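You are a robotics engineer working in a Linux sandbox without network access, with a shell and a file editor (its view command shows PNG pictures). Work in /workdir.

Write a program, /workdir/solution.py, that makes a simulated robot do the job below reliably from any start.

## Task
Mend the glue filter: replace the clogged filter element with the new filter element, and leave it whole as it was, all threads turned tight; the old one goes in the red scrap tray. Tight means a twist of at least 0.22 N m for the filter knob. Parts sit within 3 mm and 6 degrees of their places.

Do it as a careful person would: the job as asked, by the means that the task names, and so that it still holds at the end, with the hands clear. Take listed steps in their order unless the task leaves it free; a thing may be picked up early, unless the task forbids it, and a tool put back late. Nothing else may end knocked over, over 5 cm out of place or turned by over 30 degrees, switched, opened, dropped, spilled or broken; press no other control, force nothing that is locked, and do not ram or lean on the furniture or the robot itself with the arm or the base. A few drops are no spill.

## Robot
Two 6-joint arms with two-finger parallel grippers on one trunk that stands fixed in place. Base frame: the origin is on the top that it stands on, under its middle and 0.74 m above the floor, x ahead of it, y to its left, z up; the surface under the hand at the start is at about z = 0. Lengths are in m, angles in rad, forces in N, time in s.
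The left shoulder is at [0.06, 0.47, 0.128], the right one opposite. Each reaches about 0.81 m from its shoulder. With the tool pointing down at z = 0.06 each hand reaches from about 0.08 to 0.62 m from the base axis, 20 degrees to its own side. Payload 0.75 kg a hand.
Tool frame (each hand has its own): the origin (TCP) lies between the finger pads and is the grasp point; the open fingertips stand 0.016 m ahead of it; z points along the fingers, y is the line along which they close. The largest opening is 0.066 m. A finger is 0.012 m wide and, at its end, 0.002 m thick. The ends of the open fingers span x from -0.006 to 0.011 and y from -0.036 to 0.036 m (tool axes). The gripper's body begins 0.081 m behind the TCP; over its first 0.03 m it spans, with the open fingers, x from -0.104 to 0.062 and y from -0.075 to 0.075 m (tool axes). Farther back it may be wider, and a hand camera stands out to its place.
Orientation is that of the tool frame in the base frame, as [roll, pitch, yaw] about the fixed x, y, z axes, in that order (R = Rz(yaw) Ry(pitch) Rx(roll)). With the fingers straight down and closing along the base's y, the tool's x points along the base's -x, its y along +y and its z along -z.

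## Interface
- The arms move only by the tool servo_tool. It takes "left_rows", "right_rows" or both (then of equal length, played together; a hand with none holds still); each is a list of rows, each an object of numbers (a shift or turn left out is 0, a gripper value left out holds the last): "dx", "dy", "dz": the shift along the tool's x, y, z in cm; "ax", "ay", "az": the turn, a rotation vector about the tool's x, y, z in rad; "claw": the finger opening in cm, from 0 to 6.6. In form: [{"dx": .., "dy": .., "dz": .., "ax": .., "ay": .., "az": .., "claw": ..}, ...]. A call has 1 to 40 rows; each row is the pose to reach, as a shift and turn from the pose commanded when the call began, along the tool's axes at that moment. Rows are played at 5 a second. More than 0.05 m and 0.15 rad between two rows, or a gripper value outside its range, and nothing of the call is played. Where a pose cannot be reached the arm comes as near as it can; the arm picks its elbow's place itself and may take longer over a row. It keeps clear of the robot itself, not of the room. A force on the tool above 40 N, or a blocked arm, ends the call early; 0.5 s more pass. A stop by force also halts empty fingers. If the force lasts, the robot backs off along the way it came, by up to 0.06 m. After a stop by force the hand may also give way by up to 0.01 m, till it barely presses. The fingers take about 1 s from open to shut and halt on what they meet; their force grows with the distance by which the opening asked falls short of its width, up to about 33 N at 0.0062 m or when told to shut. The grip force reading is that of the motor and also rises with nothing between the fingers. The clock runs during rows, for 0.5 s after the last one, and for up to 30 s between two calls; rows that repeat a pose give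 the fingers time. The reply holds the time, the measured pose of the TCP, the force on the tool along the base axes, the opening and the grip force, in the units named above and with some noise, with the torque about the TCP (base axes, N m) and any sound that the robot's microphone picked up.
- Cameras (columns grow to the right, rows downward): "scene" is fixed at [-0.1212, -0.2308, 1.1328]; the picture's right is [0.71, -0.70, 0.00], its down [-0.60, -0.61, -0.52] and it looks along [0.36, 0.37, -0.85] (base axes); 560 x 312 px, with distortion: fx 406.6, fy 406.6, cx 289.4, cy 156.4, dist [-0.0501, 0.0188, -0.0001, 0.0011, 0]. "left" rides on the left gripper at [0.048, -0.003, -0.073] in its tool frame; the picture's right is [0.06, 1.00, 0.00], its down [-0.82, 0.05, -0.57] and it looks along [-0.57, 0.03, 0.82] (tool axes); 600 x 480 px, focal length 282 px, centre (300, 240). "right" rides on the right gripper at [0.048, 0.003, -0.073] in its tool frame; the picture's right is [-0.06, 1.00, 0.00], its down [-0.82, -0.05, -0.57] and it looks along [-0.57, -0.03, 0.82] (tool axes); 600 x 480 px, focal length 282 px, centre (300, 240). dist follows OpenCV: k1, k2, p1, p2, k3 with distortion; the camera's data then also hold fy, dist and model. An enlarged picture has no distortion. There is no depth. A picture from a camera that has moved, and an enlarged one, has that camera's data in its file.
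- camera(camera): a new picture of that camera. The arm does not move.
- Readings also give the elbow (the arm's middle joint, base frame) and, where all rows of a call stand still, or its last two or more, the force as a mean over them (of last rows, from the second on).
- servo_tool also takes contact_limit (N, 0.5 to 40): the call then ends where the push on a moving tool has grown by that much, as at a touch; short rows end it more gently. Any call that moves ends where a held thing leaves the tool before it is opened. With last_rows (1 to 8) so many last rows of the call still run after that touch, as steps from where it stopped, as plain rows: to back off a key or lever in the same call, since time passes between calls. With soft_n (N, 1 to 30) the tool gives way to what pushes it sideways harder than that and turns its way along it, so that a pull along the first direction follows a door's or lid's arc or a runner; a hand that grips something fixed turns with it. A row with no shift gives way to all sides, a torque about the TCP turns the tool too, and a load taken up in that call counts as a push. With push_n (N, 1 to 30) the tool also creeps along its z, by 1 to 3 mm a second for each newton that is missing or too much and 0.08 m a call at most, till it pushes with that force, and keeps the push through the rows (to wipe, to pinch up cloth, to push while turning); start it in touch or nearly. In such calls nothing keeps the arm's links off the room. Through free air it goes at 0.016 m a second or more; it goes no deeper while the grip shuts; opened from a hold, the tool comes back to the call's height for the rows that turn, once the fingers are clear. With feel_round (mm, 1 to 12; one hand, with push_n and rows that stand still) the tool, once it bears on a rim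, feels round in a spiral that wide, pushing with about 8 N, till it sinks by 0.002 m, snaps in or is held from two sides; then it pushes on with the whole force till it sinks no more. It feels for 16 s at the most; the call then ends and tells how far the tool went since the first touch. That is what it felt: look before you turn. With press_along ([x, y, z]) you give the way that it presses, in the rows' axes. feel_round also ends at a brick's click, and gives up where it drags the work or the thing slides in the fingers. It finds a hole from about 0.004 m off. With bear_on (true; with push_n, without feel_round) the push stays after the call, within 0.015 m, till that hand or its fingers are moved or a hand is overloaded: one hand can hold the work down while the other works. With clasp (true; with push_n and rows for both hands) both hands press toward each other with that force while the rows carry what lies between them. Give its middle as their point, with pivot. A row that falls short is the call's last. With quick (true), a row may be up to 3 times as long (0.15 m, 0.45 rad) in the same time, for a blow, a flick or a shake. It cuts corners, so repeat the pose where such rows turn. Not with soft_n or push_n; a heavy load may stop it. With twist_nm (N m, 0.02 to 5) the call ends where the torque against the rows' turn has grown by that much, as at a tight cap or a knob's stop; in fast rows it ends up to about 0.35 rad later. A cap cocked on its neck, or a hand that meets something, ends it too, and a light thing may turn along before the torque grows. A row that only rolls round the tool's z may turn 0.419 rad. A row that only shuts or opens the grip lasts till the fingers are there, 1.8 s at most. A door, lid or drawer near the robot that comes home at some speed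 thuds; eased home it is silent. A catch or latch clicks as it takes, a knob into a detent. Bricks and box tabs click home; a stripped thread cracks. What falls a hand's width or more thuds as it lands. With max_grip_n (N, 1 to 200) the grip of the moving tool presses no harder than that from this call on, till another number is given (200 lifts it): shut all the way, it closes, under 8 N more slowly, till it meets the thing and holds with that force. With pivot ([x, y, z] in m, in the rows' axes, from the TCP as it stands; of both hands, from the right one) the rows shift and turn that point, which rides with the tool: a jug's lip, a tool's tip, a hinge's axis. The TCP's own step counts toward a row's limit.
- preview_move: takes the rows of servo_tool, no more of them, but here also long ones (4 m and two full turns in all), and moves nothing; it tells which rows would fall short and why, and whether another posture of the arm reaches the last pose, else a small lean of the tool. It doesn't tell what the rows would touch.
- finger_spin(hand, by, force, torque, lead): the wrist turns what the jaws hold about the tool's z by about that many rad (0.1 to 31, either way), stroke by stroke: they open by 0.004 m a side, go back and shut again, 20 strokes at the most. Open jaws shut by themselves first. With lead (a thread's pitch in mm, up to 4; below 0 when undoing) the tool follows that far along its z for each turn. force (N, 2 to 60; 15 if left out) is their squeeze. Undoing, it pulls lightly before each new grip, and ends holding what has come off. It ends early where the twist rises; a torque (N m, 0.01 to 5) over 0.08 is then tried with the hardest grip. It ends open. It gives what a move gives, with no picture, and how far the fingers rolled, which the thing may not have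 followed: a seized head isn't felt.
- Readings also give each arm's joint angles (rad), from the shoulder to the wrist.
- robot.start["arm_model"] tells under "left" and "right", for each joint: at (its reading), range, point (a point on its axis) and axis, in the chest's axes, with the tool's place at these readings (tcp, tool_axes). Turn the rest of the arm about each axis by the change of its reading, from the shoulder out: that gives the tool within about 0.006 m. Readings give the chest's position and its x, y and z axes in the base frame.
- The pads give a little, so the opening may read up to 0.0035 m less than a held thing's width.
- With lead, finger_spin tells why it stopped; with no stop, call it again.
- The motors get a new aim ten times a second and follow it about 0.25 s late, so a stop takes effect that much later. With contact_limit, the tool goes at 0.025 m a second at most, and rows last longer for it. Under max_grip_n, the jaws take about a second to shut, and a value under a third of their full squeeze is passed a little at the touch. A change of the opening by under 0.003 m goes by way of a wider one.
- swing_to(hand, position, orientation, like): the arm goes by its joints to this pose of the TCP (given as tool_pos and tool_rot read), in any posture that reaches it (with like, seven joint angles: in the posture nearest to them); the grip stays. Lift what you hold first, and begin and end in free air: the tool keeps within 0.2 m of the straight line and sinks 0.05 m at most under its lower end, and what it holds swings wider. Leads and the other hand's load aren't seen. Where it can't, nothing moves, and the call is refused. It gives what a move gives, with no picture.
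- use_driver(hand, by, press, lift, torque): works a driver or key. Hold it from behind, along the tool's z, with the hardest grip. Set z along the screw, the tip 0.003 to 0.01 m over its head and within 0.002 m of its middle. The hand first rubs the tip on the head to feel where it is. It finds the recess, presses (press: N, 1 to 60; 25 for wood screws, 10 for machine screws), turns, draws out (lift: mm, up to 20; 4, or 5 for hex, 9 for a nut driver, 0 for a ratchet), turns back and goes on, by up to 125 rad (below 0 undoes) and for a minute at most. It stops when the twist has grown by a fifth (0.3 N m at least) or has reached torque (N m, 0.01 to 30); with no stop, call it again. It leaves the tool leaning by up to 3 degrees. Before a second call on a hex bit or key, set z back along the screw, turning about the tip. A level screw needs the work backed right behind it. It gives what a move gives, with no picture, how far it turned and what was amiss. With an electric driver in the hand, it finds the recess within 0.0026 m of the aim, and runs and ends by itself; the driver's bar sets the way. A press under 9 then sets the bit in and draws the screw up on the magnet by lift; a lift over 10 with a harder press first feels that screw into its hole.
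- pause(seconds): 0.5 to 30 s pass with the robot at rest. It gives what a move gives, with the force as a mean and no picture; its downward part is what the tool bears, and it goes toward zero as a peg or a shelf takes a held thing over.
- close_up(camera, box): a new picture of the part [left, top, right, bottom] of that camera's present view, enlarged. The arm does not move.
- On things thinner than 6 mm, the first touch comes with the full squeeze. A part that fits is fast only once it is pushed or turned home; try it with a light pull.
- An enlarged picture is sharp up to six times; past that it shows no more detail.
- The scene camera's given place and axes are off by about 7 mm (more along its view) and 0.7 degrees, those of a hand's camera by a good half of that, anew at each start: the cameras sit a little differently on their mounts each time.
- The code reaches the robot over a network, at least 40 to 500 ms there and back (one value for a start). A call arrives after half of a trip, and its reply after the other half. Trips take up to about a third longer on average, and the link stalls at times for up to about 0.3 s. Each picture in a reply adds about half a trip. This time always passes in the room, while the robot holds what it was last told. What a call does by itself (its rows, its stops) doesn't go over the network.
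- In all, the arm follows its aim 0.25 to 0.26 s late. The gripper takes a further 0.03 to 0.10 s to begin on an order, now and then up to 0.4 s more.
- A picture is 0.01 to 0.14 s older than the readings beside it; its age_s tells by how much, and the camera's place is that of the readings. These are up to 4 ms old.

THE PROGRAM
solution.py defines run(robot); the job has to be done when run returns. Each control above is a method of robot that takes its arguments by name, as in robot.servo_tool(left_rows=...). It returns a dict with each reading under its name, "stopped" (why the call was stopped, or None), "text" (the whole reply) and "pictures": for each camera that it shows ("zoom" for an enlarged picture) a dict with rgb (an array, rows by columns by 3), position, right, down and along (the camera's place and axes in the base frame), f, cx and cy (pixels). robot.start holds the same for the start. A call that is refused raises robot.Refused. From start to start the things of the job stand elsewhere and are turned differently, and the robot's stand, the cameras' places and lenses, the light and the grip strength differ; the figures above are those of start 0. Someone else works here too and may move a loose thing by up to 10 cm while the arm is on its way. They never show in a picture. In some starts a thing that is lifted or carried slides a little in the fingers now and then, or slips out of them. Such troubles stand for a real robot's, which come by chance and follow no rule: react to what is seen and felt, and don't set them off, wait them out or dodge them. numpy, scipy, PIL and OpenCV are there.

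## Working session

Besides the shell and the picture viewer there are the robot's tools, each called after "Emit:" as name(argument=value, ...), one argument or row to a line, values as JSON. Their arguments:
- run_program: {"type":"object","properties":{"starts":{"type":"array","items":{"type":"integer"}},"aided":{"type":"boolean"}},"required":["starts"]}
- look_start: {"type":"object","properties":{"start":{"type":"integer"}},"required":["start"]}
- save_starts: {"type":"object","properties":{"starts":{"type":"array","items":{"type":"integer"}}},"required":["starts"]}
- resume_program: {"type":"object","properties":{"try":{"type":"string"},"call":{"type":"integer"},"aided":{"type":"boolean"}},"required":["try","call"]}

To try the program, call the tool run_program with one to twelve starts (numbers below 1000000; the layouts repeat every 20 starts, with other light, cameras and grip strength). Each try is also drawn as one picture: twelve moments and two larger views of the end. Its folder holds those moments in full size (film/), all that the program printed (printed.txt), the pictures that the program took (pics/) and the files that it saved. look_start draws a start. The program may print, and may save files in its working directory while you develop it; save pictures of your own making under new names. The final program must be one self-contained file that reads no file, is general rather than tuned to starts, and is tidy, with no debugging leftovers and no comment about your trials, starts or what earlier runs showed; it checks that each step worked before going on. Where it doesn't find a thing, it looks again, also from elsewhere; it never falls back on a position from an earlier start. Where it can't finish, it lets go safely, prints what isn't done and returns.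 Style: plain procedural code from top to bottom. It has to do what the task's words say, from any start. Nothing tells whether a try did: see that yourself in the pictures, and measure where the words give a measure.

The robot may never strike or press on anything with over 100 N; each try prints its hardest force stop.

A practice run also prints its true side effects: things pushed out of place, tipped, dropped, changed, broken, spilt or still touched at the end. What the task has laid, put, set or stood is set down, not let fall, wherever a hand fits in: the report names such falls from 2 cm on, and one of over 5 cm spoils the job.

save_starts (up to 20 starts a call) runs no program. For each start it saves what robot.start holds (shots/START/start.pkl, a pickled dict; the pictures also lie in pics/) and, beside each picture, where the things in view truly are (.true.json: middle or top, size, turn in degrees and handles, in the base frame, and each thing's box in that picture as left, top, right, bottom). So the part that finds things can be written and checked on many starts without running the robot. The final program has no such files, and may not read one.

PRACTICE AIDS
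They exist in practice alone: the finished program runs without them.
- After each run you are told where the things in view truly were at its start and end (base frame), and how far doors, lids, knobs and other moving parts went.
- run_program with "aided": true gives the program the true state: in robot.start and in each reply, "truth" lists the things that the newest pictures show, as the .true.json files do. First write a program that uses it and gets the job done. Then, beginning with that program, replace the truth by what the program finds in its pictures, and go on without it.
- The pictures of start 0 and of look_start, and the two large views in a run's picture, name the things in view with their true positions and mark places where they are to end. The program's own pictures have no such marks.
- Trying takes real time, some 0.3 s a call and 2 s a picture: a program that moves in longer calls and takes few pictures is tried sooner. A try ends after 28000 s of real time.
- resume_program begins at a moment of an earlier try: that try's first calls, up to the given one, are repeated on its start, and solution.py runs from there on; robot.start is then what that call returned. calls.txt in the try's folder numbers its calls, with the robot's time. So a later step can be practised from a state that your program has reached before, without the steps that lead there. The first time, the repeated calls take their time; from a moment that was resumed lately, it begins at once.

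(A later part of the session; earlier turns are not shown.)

```bash
cd /workdir; cat src/60_handle.py
```

```text
# ---------------------------------------------------------------- taking and putting

SWINGS = np.array([0.0, 0.4, -0.4, 0.8, -0.8, 1.2, -1.2, 1.6, -1.6])


def has_fallen(axis):
    return axis[2] < 0.9


def grip_place(part, axes):
    """Where the tool has to be for the fingertips to pinch a part. The knob goes on the wrist's own axis,
    and a fallen part is taken by its upper end."""
    if has_fallen(part["axis"]):
        return part["foot"] + 0.7 * height(part) * part["axis"] - axes @ (FINGERTIP - [0.0, 0.0, 0.005])
    return part["foot"] + part["pinch"] * part["axis"] - axes @ (FINGERTIP * [part["name"] != "knob", 1, 1])


def gape(part):
    return min(part["width"] + 0.016, WIDEST)


def carrying(arm, foot, heading):
    """The tool pose that stands the held part upright on this place."""
    axes = pointing_down(heading)
    axes = tipping(axes @ arm["held"]["axis"]).T @ axes
    return foot - axes @ arm["held"]["foot"], axes


def looking_past(arm, spot, heading):
    """The tool pose in which the camera looks past the held part at this spot."""
    return carrying(arm, np.r_[spot[:2], CRUISE] + 0.03 * level(heading), heading)


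def is_askew(arm):
    return -arm["held"]["axis"][2] < 0.85


def held_pose(arm):
    place, axes = tool_pose(arm)
    return place + axes @ arm["held"]["foot"], axes @ arm["held"]["axis"]


def note_hold(arm, part, foot, axis):
    place, axes = tool_pose(arm)
    arm["held"] = {"part": part, "foot": axes.T @ (foot - place), "axis": axes.T @ axis}
    part.update(state="held")


def check_hold(arm, view=None):
    """See how the part sits between the fingers now; if it isn't as it was, try it slid and swung about them."""
    part, (place, axes) = arm["held"]["part"], tool_pose(arm)
    (foot, axis), tips, ways = held_pose(arm), place + axes @ FINGERTIP, axes.T[[0, 2]]
    best = see(arm, part, foot, axis, (0.002, 0.002, 0.05), ways, 0.008, view)
    if best[2] < 0.45:
        view = hand_view(arm)
        swings = [turn(axes[:, 1] * angle) for angle in np.arange(-1.2, 1.3, 0.15)]
        best = max((see(arm, part, tips + swing @ (foot - tips), swing @ axis, (0.005, 0.005, 0.1), ways, 0.04, view)
                    for swing in swings), key=lambda found: found[2])
    if best[2] < 0.4:
        raise RuntimeError("the %s is not seen between the fingers" % part["name"])
    note_hold(arm, part, *best[:2])
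    tell_hold(arm)


def grips(arm, part):
    """Ways to take a part, as (cost, tool axes)."""
    if has_fallen(part["axis"]):
        yaw = np.arctan2(part["axis"][1], part["axis"][0])
        ways = [(0.3 * abs(lean - 0.9), yaw + np.pi * (side < 0), side * lean)
                for side in (-1, 1) for lean in (0.7, 0.8, 0.9, 1.05, 1.2, 1.3)]
    else:
        ways = [(4 * lean + 0.3 * abs(swing), bearing(arm, part["foot"]) + swing, lean)
                for lean in (0.0, 0.15, 0.3, 0.45) for swing in SWINGS]
    return [(cost, tipping(part["axis"]) @ pointing_down(heading, lean)) for cost, heading, lean in ways]


def way_in(part, axes):
    """The pose from which the open fingers go straight on to their grip, clear of the part and of the rod."""
    way = UP if has_fallen(part["axis"]) else part["axis"]
    top = max(part["foot"][2] + span_of(part, part["axis"])[1], ROD_TOP * (part["state"] == "on rod"))
    place = grip_place(part, axes)
    return place + way * (top + 0.018 - (place + axes @ FINGERTIP)[2]), axes


def can_bring(arm, part, axes, goal):
    """Whether an arm that grips a part with these tool axes can lift it and stand it on the goal, or on the table."""
    place = grip_place(part, axes)
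    rise = ROD_TOP + 0.012 - part["foot"][2] if part["state"] == "on rod" else 0.06
    if not all(reaches(arm, stop, axes) for stop in (place, way_in(part, axes)[0], place + rise * UP)):
        return False
    holding = dict(arm, held={"part": part, "foot": axes.T @ (part["foot"] - place), "axis": axes.T @ part["axis"]})
    if has_fallen(part["axis"]):
        return body_height(hand_points(WIDEST), *carrying(holding, np.zeros(3), 0.0)) > 0.012
    return goal is None or reaches(arm, *carrying(holding, goal, bearing(arm, goal)))


def choose_grip(world, part, goal):
    """An arm and tool axes with which the part can be taken and then brought to goal. Of grips that went wrong
    before, it thinks less."""
    stack = ["filter"] + [name for name, other in world["parts"].items() if other["state"] == "on rod"]
    things = obstacles(world, stack if part["state"] == "on rod" else [part["name"]])
    points, choices = hand_points(gape(part)), []
    for rank, arm in enumerate(world["arms"]):
        for cost, axes in grips(arm, part):
            room = min(clearance(things, points, grip_place(part, axes), axes), 0.02)
            cost += 30 * overreach(arm, points, grip_place(part, axes), axes)
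            cost += 0.5 * sum(np.linalg.norm(axes - other) < 0.3 for other in part["failed"])
            if room > -0.012:
                choices.append((cost + 0.5 * rank - 100 * room, arm, axes))
    for _, arm, axes in sorted(choices, key=lambda choice: choice[0]):
        if can_bring(arm, part, axes, goal):
            return arm, axes
    raise RuntimeError("no arm can take the %s where it is" % part["name"])


def come_over(world, part, goal):
    """Bring a hand high over a standing part, till a picture shows it and its neighbours where they are thought
    to be; gives the arm and the tool axes for the grip."""
    for _ in range(6):
        arm, axes = choose_grip(world, part, goal)
        make_way(arm, world)
        if not is_standing(part):
            return arm, axes
        rise = max(CRUISE, height(part) + 0.05) - part["pinch"]
        travel(arm, world, grip_place(part, axes) + rise * UP, axes, gape(part))
        before = obstacles(world)
        if part["name"] not in take_stock(world, hand_view(arm)):
            find(world, part)
        elif np.abs(before - obstacles(world)).max() < 0.006:
            return arm, axes
    raise RuntimeError("the %s does not stay where it is" % part["name"])


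def reach_for(world, part, goal=None):
    """Bring open fingers round a part, going by what the hand's camera sees of it."""
    arm, axes = come_over(world, part, goal)
    travel(arm, world, *way_in(part, axes), gape(part))
    if is_seated(part):
        foot, axis, share = see(arm, part, part["foot"], UP, (0.001, 0.001, 0.01), [UP], 0.002)
    else:
        spread = (0.005, 0.001, 0.01) if is_standing(part) else (0.005, 0.005, 0.1)
        foot, axis, share = see(arm, part, part["foot"], part["axis"], spread, np.eye(3)[:2])
    if share < 0.4 or angle_between(axis, part["axis"]) > 0.15:
        raise RuntimeError("the %s is not where it was" % part["name"])
    if not is_seated(part):
        note_pose(world, part, foot, axis)
    part["failed"].append(axes)
    settle(arm, *way_in(part, axes), 0.002, 0.004)
    place = grip_place(part, axes)
    tell_miss(arm, "hover", place, axes)
    if not move(arm, place + 0.0005 * UP, axes, 0.007, free=False, contact_limit=20):
        raise RuntimeError("the fingers met something on the way down to the %s" % part["name"])
    tell_miss(arm, "down", place, axes)
    settle(arm, place, axes, 0.0015, 0.0015, 4)
    tell_miss(arm, "settled", place, axes)
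    return arm


def grip(arm, part):
    foot, axis = part["foot"], part["axis"]
    jaws(arm, 0.0, part["squeeze"])
    tell(arm, "grip")
    if not has_hold(arm, part):
        raise RuntimeError("the fingers did not close on the %s" % part["name"])
    note_hold(arm, part, foot, axis)
    part["failed"].pop()


def lift(arm, z):
    """Raise the held part straight up till its foot is at z."""
    part, place = arm["held"]["part"], tool_pose(arm)[0]
    if not move(arm, place + (z - held_pose(arm)[0][2]) * UP, step=0.008, free=False):
        raise RuntimeError("the %s did not come up with the fingers" % part["name"])
    tell(arm, "lifted")


def take(world, part, goal=None):
    """Pick a part up, unless it is held already; gives the arm that holds it."""
    for arm in world["arms"]:
        if arm["held"] is not None:
            return arm
    arm = reach_for(world, part, goal)
    on_rod, askew = part["state"] == "on rod", part["axis"][2] < 1.0
    grip(arm, part)
    check_hold(arm)
    z, across = held_pose(arm)[0][2], tool_pose(arm)[1][:, 1]
    if on_rod and askew:
        move(arm, *carrying(arm, world["site"] + (z + 0.004) * UP, np.arctan2(-across[0], across[1])), 0.002, free=False)
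    lift(arm, ROD_TOP + 0.01 if on_rod else z + (0.06 if askew else 0.015))
    return arm


def let_go(arm, state):
    """Open the fingers and draw them back off the part."""
    part, (place, axes) = arm["held"]["part"], tool_pose(arm)
    part.update(zip(("foot", "axis"), held_pose(arm)), state=state)
    arm["held"] = None
    jaws(arm, gape(part))
    top = max(part["foot"][2] + height(part), ROD_TOP * (state == "on rod")) + 0.018
    move(arm, place + (top - (place + axes @ FINGERTIP)[2]) * UP, step=0.01)


def free_spot(arm, world):
    """A place on the bare table for the held part, and the heading with which the hand has room there.
    Low parts go close together; a tall one, which would be in the hand's way, goes apart from them."""
    part, things, choices = arm["held"]["part"], obstacles(world), []
    points, home = hand_points(gape(part)), world["site"] + 0.18 * unit((arm["base"] - world["site"]) * [1, 1, 0])
    swings = np.arange(-2.8, 2.9, 0.4) if is_askew(arm) else SWINGS
    for spot, bare in zip(world["spots"] * [1, 1, 0], world["spots"][:, 2]):
        gap = np.min(np.linalg.norm(things[:, :2] - spot[:2], axis=1) - things[:, 2]) - radius_of(part)
        away = abs(apart(spot, home) - (0.15 if height(part) > 0.08 else 0.0)) - min(bare, 0.04 + radius_of(part))
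        for swing in swings if gap > 0.015 else ():
            heading = bearing(arm, spot) + swing
            pose = carrying(arm, spot, heading)
            room, cost = clearance(things, points, *pose), away + 0.02 * abs(swing) + 2 * overreach(arm, points, *pose)
            if room > 0.01:
                choices.append((cost - 3 * min(room, 0.018) - 3 * min(gap, 0.025), spot, heading))
    for _, spot, heading in sorted(choices, key=lambda choice: choice[0]):
        poses = carrying(arm, spot, heading), looking_past(arm, spot, heading)
        if apart(spot, arm["base"]) < 0.48 and all(reaches(arm, *pose) for pose in poses):
            return spot, heading
    raise RuntimeError("there is no free place for the %s" % part["name"])


def is_bare(arm, view, spot):
    """Whether all that can be seen of the table round this spot, past the held part, is bare."""
    part, foot = arm["held"]["part"], held_pose(arm)[0]
    shifts = lattice(0.05, 0.002, np.eye(3)[:2])
    points = spot + shifts[np.linalg.norm(shifts, axis=1) < radius_of(part) + 0.018]
    hull = (radius_of(part) + 0.003, -0.003, height(part), None)
    pixels = project(view, points[~covered(points - foot, view["eye"] - foot, hull, False)])[None]
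    print("  bare", pixels.shape[1], len(points), np.sum(sample(tint(view, "table"), pixels, 1.0) < 0.3))
    return np.sum(sample(tint(view, "table"), pixels, 1.0) < 0.3) < 20


def look_down(arm, world, spot, heading):
    """Carry the held part over a spot and take a picture."""
    travel(arm, world, *looking_past(arm, spot, heading))
    view = hand_view(arm)
    check_hold(arm, view)
    take_stock(world, view)
    return view


def set_down(arm, world, spot, heading, state):
    part = arm["held"]["part"]
    travel(arm, world, *carrying(arm, spot + 0.02 * UP, heading))
    move(arm, *carrying(arm, spot - 0.0005 * UP, heading), 0.005, free=False, contact_limit=15)
    tell_miss(arm, "set down", *carrying(arm, spot, heading))
    if held_pose(arm)[0][2] > spot[2] + 0.006:
        raise RuntimeError("something is under the %s" % part["name"])
    let_go(arm, state)
    foot, _, share = see(arm, part, np.r_[part["foot"][:2], spot[2]], UP, (0.005, 0.001, 0.01), np.eye(3)[:2])
    if share < 0.4:
        raise RuntimeError("the %s does not stand where it was put" % part["name"])
    part.update(foot=np.r_[foot[:2], spot[2]], axis=UP)


def put_aside(arm, world):
    for _ in range(5):
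        spot, heading = free_spot(arm, world)
        view = look_down(arm, world, spot, heading)
        room = clearance(obstacles(world), hand_points(gape(arm["held"]["part"]), arm["held"]), *carrying(arm, spot, heading))
        if room > 0.008 and is_bare(arm, view, spot):
            return set_down(arm, world, spot, heading, "on table")
        world["spots"] = world["spots"][np.linalg.norm(world["spots"][:, :2] - spot[:2], axis=1) > 0.02]
    raise RuntimeError("no place is free for the %s" % arm["held"]["part"]["name"])


def put_in_tray(arm, world):
    for _ in range(4):
        heading = bearing(arm, world["tray"])
        score, tray = tray_in(look_down(arm, world, world["tray"], heading), world["tray"], 0.1)
        print("  tray", score, tray, world["tray"])
        if score < 0.6:
            find_tray(world)
            make_way(arm, world)
            continue
        moved, world["tray"] = apart(tray, world["tray"]), tray
        if moved < 0.03:
            return set_down(arm, world, tray, heading, "in tray")
    raise RuntimeError("the tray does not stay where it is")


def put_on_rod(arm, world):
    """Lower the held part over the rod to its seat, easing it through each narrow place."""
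    part, site = arm["held"]["part"], world["site"]
    heading = bearing(arm, site)
    travel(arm, world, *carrying(arm, site + (ROD_TOP + 0.012) * UP, heading))
    check_hold(arm)
    for gate in part["gates"]:
        for offset in [np.zeros(3)] + [0.0015 * level(heading + k * np.pi / 2) for k in (0, 2, 1, 3)]:
            before = carrying(arm, site + offset + (gate + 0.004) * UP, heading)
            move(arm, *before, 0.007, free=gate == ROD_TOP)
            tell_miss(arm, "before", *before)
            settle(arm, *before, 0.0005, 0.0015, 5)
            tell_miss(arm, "settled", *before)
            through = carrying(arm, site + offset + (gate - 0.004) * UP, heading)
            move(arm, *through, 0.002, free=False)
            tell_miss(arm, "through", *through)
            check_hold(arm)
            if held_pose(arm)[0][2] < gate - 0.002:
                break
        else:
            raise RuntimeError("the %s does not go over the rod" % part["name"])
    seat = carrying(arm, site + part.get("rest", part["seat"]) * UP, heading)
    move(arm, *seat, 0.006, free=False, contact_limit=20)
    tell_miss(arm, "seat", *seat)
    let_go(arm, "on rod")
    if not find_on_rod(arm, world, part) or not is_seated(part):
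        raise RuntimeError("the %s is not on its seat" % part["name"])
```

```bash
cd /workdir; cat src/70_knob.py src/80_job.py dbg.py e7.py; cat res.sh; cat lib.py
```

```text
# ---------------------------------------------------------------- the knob

def wrist(arm):
    """The wrist's angle, clockwise as seen from above."""
    return arm["clockwise"] * arm["q"][5]


def roll_range(arm, world):
    """The span of wrist angles, round the present one, in which the hand keeps clear."""
    things, points, ends = obstacles(world, ["filter"] + list(PARTS)), hand_points(WIDEST), []
    for limit in arm["range"][5]:
        end = arm["q"][5]
        for angle in np.linspace(end, limit - 0.2 * np.sign(limit), 30):
            if clearance(things, points, *true_forward(arm, np.r_[arm["q"][:5], angle])[:2]) < 0.015:
                break
            end = angle
        ends.append(arm["clockwise"] * end)
    return sorted(ends)


def roll(arm, aim, by, step=0.4, **options):
    angles = np.linspace(0.0, arm["clockwise"] * by, int(abs(by) / step) + 2)
    return play(arm, [aim + angle * np.eye(6)[5] for angle in angles], **options)


def twist(arm, by, step=0.4, **options):
    """Turn the gripped knob, clockwise if by is over 0, with the arm bearing lightly the way that the thread goes."""
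    place, axes = tool_pose(arm)
    goal = inverse(arm, place - np.sign(by) * PITCH * UP, axes, arm["q"])[0]
    middle, half = friction_band(arm, goal)
    return roll(arm, goal + middle + 0.5 * np.sign(np.round((goal - arm["q"]) / 0.0014)) * half, by, step, **options)


def new_grip(arm, knob, angle):
    """Open the fingers, roll the wrist to this angle, and take the knob again."""
    play(arm, [arm["q"] + friction_band(arm, arm["q"])[0]])
    jaws(arm, gape(knob))
    roll(arm, arm["aim"], angle - wrist(arm))
    axes = tool_pose(arm)[1]
    axes = turn(np.cross(axes[:, 2], -UP)) @ axes
    tell_miss(arm, "regrip", grip_place(knob, axes), axes)
    settle(arm, grip_place(knob, axes), axes, 0.002, 0.002, 3)
    jaws(arm, 0.0, knob["squeeze"])
    if not has_hold(arm, knob):
        raise RuntimeError("the fingers did not close on the knob")


def follow_thread(knob, by):
    """Note the knob's height after a clockwise turn."""
    z = np.clip(knob["foot"][2] - by * PITCH / (2 * np.pi), knob["seat"], knob["rest"])
    knob["foot"] = np.r_[knob["foot"][:2], z]


def twist_felt(arm):
    return arm["reply"][arm["side"] + "_moment"][2]


def unscrew(world, knob):
    """Undo the knob stroke by stroke, till it comes up with a light pull; gives the arm that holds it."""
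    arm = reach_for(world, knob)
    low, high = roll_range(arm, world)
    print("range", low, high)
    for _ in range(int(80 / max(high - low, 1.0))):
        new_grip(arm, knob, high)
        if not twist(arm, low - high):
            raise RuntimeError("the hand was stopped in turning the knob")
        follow_thread(knob, wrist(arm) - high)
        tell(arm, "twisted")
        if knob["foot"][2] > knob["rest"] - 0.0015:
            start = tool_pose(arm)[0]
            move(arm, start + 0.003 * UP, step=0.002, free=False)
            rise = tool_pose(arm)[0][2] - start[2]
            tell(arm, "rise %.1f" % (rise * 1000))
            if rise > 0.002:
                note_hold(arm, knob, knob["foot"] + rise * UP, UP)
                check_hold(arm)
                lift(arm, ROD_TOP + 0.008)
                return arm
    raise RuntimeError("the knob does not come off")


def turn_tight(arm, friction):
    """Turn the knob on in small steps for as long as it resists; whether the twist has come to be enough."""
    firm = 0
    for count in range(20):
        roll(arm, arm["aim"], 0.01 if firm else 0.05)
        tell(arm, "tighten")
        felt = twist_felt(arm) - friction
        firm = firm + 1 if felt > TIGHT else 0
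        if firm == 2 or count >= 3 and felt < 0.05:
            break
    return firm == 2


def screw_on(world, knob):
    """Run the knob down stroke by stroke, and turn it tight where it meets resistance."""
    arm = reach_for(world, knob)
    low, high = roll_range(arm, world)
    idle, tight = [], False
    for _ in range(int(80 / max(high - low, 1.0)) + 4):
        new_grip(arm, knob, low)
        near_seat = knob["foot"][2] < knob["seat"] + 0.003
        if twist(arm, high - low, 0.2 if near_seat else 0.4, twist_nm=0.2 if near_seat else 0.3):
            idle.append(twist_felt(arm))
        follow_thread(knob, wrist(arm) - low)
        tell(arm, "screwed %.1f" % (knob["foot"][2] * 1000))
        friction = np.clip(np.median(idle), 0.05, 0.2) if idle else 0.1
        if arm["stopped"] or twist_felt(arm) > friction + 0.1:
            new_grip(arm, knob, max(low, min(wrist(arm), high - 1.2)))
            tight = turn_tight(arm, friction)
            if tight:
                break
    play(arm, [arm["q"] + friction_band(arm, arm["q"])[0]])
    note_hold(arm, knob, knob["foot"], UP)
    let_go(arm, "on rod")
    if not tight or not find_on_rod(arm, world, knob) or knob["foot"][2] > knob["seat"] + 0.0025:
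        raise RuntimeError("the knob is not tight on its seat")


# ---------------------------------------------------------------- the job

def rise_clear(arm, world):
    """Raise a hand, with what it holds, straight up above the things round it."""
    place, axes = tool_pose(arm)
    lowest = np.min(place[2] + hand_points(arm["opening"], arm["held"]) @ axes[2])
    top = ROD_TOP + 0.035 if apart(place, world["site"]) < 0.06 else CRUISE
    if lowest < top:
        move(arm, place + (top - lowest) * UP, step=0.008, free=False)


def recover(world, part):
    """After a mishap, raise the hands and find out where the part has got to."""
    for arm in world["arms"]:
        if arm["held"] is None and arm["opening"] < gape(part) - 0.003:
            jaws(arm, gape(part))
        rise_clear(arm, world)
    if part["state"] != "held":
        find(world, part)


def fetch(world, part, goal):
    """Take a part for a goal; one that sits askew in the fingers is first stood on the table and taken anew."""
    arm = take(world, part, goal)
    if is_askew(arm):
        put_aside(arm, world)
        arm = take(world, part, goal)
    return arm


def take_off(world, part):
    if part["name"] == "knob" and part["state"] == "on rod":
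        unscrew(world, part)
    if not is_standing(part) or min(apart(part["foot"], world["site"]), apart(part["foot"], world["tray"])) < 0.11:
        put_aside(take(world, part), world)


def scrap(world, part):
    if part["state"] != "in tray":
        put_in_tray(fetch(world, part, world["tray"] + CRUISE * UP), world)


def put_on(world, part):
    if not is_seated(part):
        put_on_rod(fetch(world, part, world["site"] + (ROD_TOP + 0.012) * UP), world)


def tighten(world, knob):
    put_on(world, knob)
    screw_on(world, knob)


def check_scrap(world, part):
    """See that the old element is still in the tray, and put it back if it isn't."""
    scrap(world, part)
    arm = find_tray(world)
    share, foot, axis = pose_near(arm, world, part, middle_of(part))
    if share < 0.5:
        raise RuntimeError("the %s is not where it was put" % part["name"])
    note_pose(world, part, foot, axis)
    scrap(world, part)


STEPS = ([(take_off, name, "taking off the " + name) for name in STACK[:0:-1]] +
         [(scrap, "old element", "putting the old element in the tray")] +
         [(put_on, name, "putting on the " + name) for name in ["new element"] + STACK[1:]] +
         [(tighten, "knob", "tightening the knob"), (check_scrap, "old element", "a last look into the tray")])


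def persist(world, step, part):
    """Do one step of the job; after a mishap, find the part and try again."""
    for attempt in range(7):
        try:
            if attempt:
                recover(world, part)
            return step(world, part)
        except (RuntimeError, world["robot"].Refused) as trouble:
            print("Trouble:", trouble)
    raise RuntimeError("it went wrong too often with the " + part["name"])


def lay_down(arm, world):
    """Get rid of a held part: on a free place if there is one, or else on whatever is under it."""
    try:
        put_aside(arm, world)
    except (RuntimeError, world["robot"].Refused):
        if arm["held"] is not None:
            move(arm, tool_pose(arm)[0] - held_pose(arm)[0][2] * UP, step=0.005, free=False, contact_limit=8)
            let_go(arm, "on table")


def withdraw(world):
    """Leave both hands empty and out of the way."""
    for arm in world["arms"]:
        try:
            if arm["held"] is not None:
                lay_down(arm, world)
            if not arm["resting"]:
                rise_clear(arm, world)
                rest(arm, world)
        except (RuntimeError, world["robot"].Refused) as trouble:
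            print("The %s arm stays where it is: %s" % (arm["side"], trouble))


def run(robot):
    spy(robot)
    world, steps = make_world(robot), list(STEPS)
    try:
        survey(world)
        get_ready(world)
        checkpoint(world, "ready")
        while steps:
            step, name, _ = steps[0]
            persist(world, step, world["parts"][name])
            checkpoint(world, steps[0][2])
            steps.pop(0)
        print("The filter has its new element and is tight; the old one is in the tray.")
    except (RuntimeError, robot.Refused) as trouble:
        print("Stopped, as %s. Not done: %s." % (trouble, ", ".join(words for _, _, words in steps)))
    finally:
        withdraw(world)
        wrap_up(world)


import pickle, time, os
np.set_printoptions(precision=4, suppress=True, linewidth=220)
TRACE = []; PICS = []; LOG = []
import builtins
def print(*a, **k):
    line = " ".join(str(x) for x in a)
    if line.startswith(("Trouble", "FAILED", "DONE", "Stopped", "The ")) or line.startswith("   !") and "torque grew" not in line: LOG.append("#%d " % LAST["calls"] + line[:150])
    builtins.print(*a, file=open("log.txt", "a"))
def summary(): builtins.print("\n".join(LOG)); return ""
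def trace(arm, tag, **kw):
    r = arm["reply"]; s = arm["side"]
    TRACE.append(dict(kw, tag=tag, side=s, q=arm["q"].copy(), aim=arm["aim"].copy(), bias=arm["friction"].copy(), t=r.get("t"), F=r.get(s+"_contact_force"), M=r.get(s+"_moment"), w=arm["opening"], g=r.get(s+"_gripper_force"), stopped=r["stopped"], pose=tool_pose(arm)))
    if tag == "play":
        extra = [l for l in r["text"].split("\n") if l and not l.startswith(("left", "right", "chest", "t:", "stops so far", "stopped"))]
        if extra or r["stopped"]: print("   !", s, r.get("t"), r["stopped"], extra)
def keep(arm, picture, view):
    PICS.append(dict(picture, side=arm["side"], q=view["q"], opening=arm["opening"], cal=arm["cal"].copy(), t=arm["reply"].get("t"), truth=LAST.get("truth"), held=None if arm["held"] is None else dict(arm["held"])))
LAST = {"calls": 0}
def spy(robot):
    for name in ("camera", "close_up", "servo_tool", "swing_to", "pause", "preview_move", "finger_spin"):
        def wrap(f, name):
            def g(**k):
                LAST["calls"] += 1
                r = f(**k)
                if name in ("camera", "close_up"): LAST["truth"] = r.get("truth")
                return r
            return g
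        setattr(robot, name, wrap(getattr(robot, name), name))
NAMES = {"knob": "filter knob", "washer": "fibre washer", "housing": "filter housing", "disc": "end disc", "gasket": "element gasket", "old element": "clogged filter element", "new element": "new filter element"}
def true_of(name):
    for t in LAST.get("truth") or []:
        if t["name"] == NAMES[name] and "centre" in t: return "TRUE %s foot %s tilt %s" % (t["centre"], t.get("foot_top_z"), t.get("tilt"))
    return ""
def tell(arm, tag=""):
    p, R = tool_pose(arm); r = arm["reply"]; s = arm["side"]
    print(tag, s, "t", r.get("t"), "p", np.round(p*1000, 1), "tilt", np.round(np.degrees(R[:2, 2]), 2), "w %.1f" % (arm["opening"]*1000), "g", r.get(s+"_gripper_force"), "F", r.get(s+"_contact_force"), "M", r.get(s+"_moment"), r["stopped"] or "")
def dump(**kw):
    for p in PICS:
        if isinstance(p["rgb"], np.ndarray) and p["rgb"].ndim == 3: p["rgb"] = cv2.imencode(".png", p["rgb"])[1]
    pickle.dump(dict(kw, trace=TRACE, pics=PICS), open("trace.pkl", "wb"))
def note(arm, part, foot, axis, found):
    PICS[-1].update(part=part["name"], guess=(foot, axis), found=found, state=part["state"], call=LAST["calls"])
    print("  see #%d" % LAST["calls"], part["name"], part["state"], "foot", np.round(found[0]*1000, 1), "moved", np.round((found[0]-foot)*1000, 1), "tilt", np.round(np.degrees(found[1][:2]), 1), "share %.2f" % found[2], true_of(part["name"]))
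def tell_hold(arm):
    print("  hold", np.round(arm["held"]["foot"]*1000, 1), np.round(np.degrees(arm["held"]["axis"][:2]), 1))
def tell_miss(arm, tag, place, axes):
    p, R = tool_pose(arm); r = arm["reply"]; s = arm["side"]
    print("  ", tag, s, "t", r.get("t"), "miss", np.round((p-place)*1000, 1), "deg", np.round(np.degrees(turn_of(R@axes.T)), 1), "F", r.get(s+"_contact_force"))
def checkpoint(world, tag):
    w = dict(world, robot=None, arms=[{k: v for k, v in a.items() if k not in ("robot", "views", "reply")} for a in world["arms"]], scene=dict(world["scene"], tints={}))
    pickle.dump(w, open("state_%d.pkl" % LAST["calls"], "wb")); print("== %s: call %d" % (tag, LAST["calls"]), flush=True)
def restore(robot, run, call):
    w = pickle.load(open("/workdir/runs/%s/state_%d.pkl" % (run, call), "rb")); w["robot"] = robot; LAST["calls"] = call
    for a in w["arms"]:
        a["robot"] = robot; a["reply"] = robot.start
        if a["side"] + "_tool_pos" in robot.start: read(a, robot.start)
        a["stopped"] = None; a["clockwise"] = np.sign(a["axes"][5] @ a["tool"][:, 2])
        for n, p in w["parts"].items():
            p.update(PARTS[n]); p.setdefault("failed", [])
            if p["state"] == "on table" and p["axis"][2] == 1 and p["foot"][2] < 0.003: p["foot"][2] = 0.0
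    return w
def wrap_up(world):
    dump(site=world["site"], arms={a["side"]: {k: v for k, v in a.items() if k not in ("robot", "views", "reply")} for a in world["arms"]}); summary()

# development only: lets the housing go at a random moment of a carry
_play, _grip, DROP = play, grip, {"left": None, "budget": {}}
def grip(arm, part):
    _grip(arm, part)
    key = (part["name"], part["state"], sum(p["state"] == "in tray" for p in DROP["parts"].values()))
    if part["name"] in DROPPED and key not in DROP["budget"]:
        DROP["budget"][key] = 1; DROP["left"] = int(DROP["rng"].integers(24, 36) if key[2] == 0 else DROP["rng"].integers(16, 28))
def play(arm, aims, claw=None, **options):
    if arm["held"] is not None and DROP["left"] is not None:
        if len(aims) < DROP["left"]:
            DROP["left"] -= len(aims)
        else:
            n, DROP["left"] = max(DROP["left"], 1), None
            _play(arm, aims[:n], claw, **options)
            print("The test drops it from", np.round(held_pose(arm)[0], 3))
            held, arm["held"] = arm["held"], None
            _play(arm, [arm["aim"]], 0.066); arm["held"] = held; _play(arm, [arm["aim"]], 0.0)
            arm["stopped"] = "test drop"
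            return False
    return _play(arm, aims, claw, **options)
_make_world = make_world
def make_world(robot):
    w = _make_world(robot); DROP["parts"] = w["parts"]
    DROP["rng"] = np.random.default_rng(int(robot.start["pictures"]["scene"]["rgb"].sum()))
    return w
DROPPED = ["housing"]
#!/bin/bash
# res.sh run call from to [file]
cd /workdir; (echo "RESUME = ('$1', $2); FROM, TO = $3, $4"; cat ${5:-e4.py}) > /tmp/e.py; ./build.sh /tmp/e.py
import glob
exec("".join(open(f).read() for f in sorted(glob.glob('/workdir/src/*.py')))+open('/workdir/dbg.py').read())
from mont import mont
class Fake:
    def __init__(s,i): s.start=pickle.load(open(f'/workdir/shots/{i}/start.pkl','rb'))
def draw(view,part,foot,axis,im=None,reach=0.0008):
    im=np.clip(view['image']*170,0,255).astype(np.uint8).copy() if im is None else im
    m=outline(view,part,foot,axis)
    if len(m):
        for u in project(view,foot+m[:,0]): cv2.circle(im,tuple(np.round(u*16).astype(int).tolist()),14,(255,255,0),-1,cv2.LINE_AA,4)
        f,px,n=find_edges(view,m,foot,colour_of(part),reach)
        for u in px: cv2.circle(im,tuple(np.round(u*16).astype(int).tolist()),14,(255,0,255),-1,cv2.LINE_AA,4)
    return im
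def load(run):
    d=pickle.load(open(glob.glob(f'/workdir/runs/{run}/trace.pkl')[0],'rb'))
    for p in d['pics']: p['rgb']=cv2.imdecode(p['rgb'],1)
    return d
def arms_of(run):
    F=Fake(0); n=int(run.split('start')[1]); import json
    if not os.path.exists(f'/workdir/shots/{n}'): return load(run)['arms']
    F=Fake(n); return {s:make_arm(F,s) for s in ('left','right')}
def revive(a,p,cal=None):
    a['reply']={}; a['q']=p['q']; a['opening']=p['opening']; a['cal']=(p['cal'] if cal is None else cal).copy(); return hand_view_of(a,p)
def show(v): return np.clip(v['image']*170,0,255).astype(np.uint8).copy()
def dots(im,px,col,r=14):
    for u in px: cv2.circle(im,tuple(np.round(np.clip(u,-99,999)*16).astype(int).tolist()),r,col,-1,cv2.LINE_AA,4)
```

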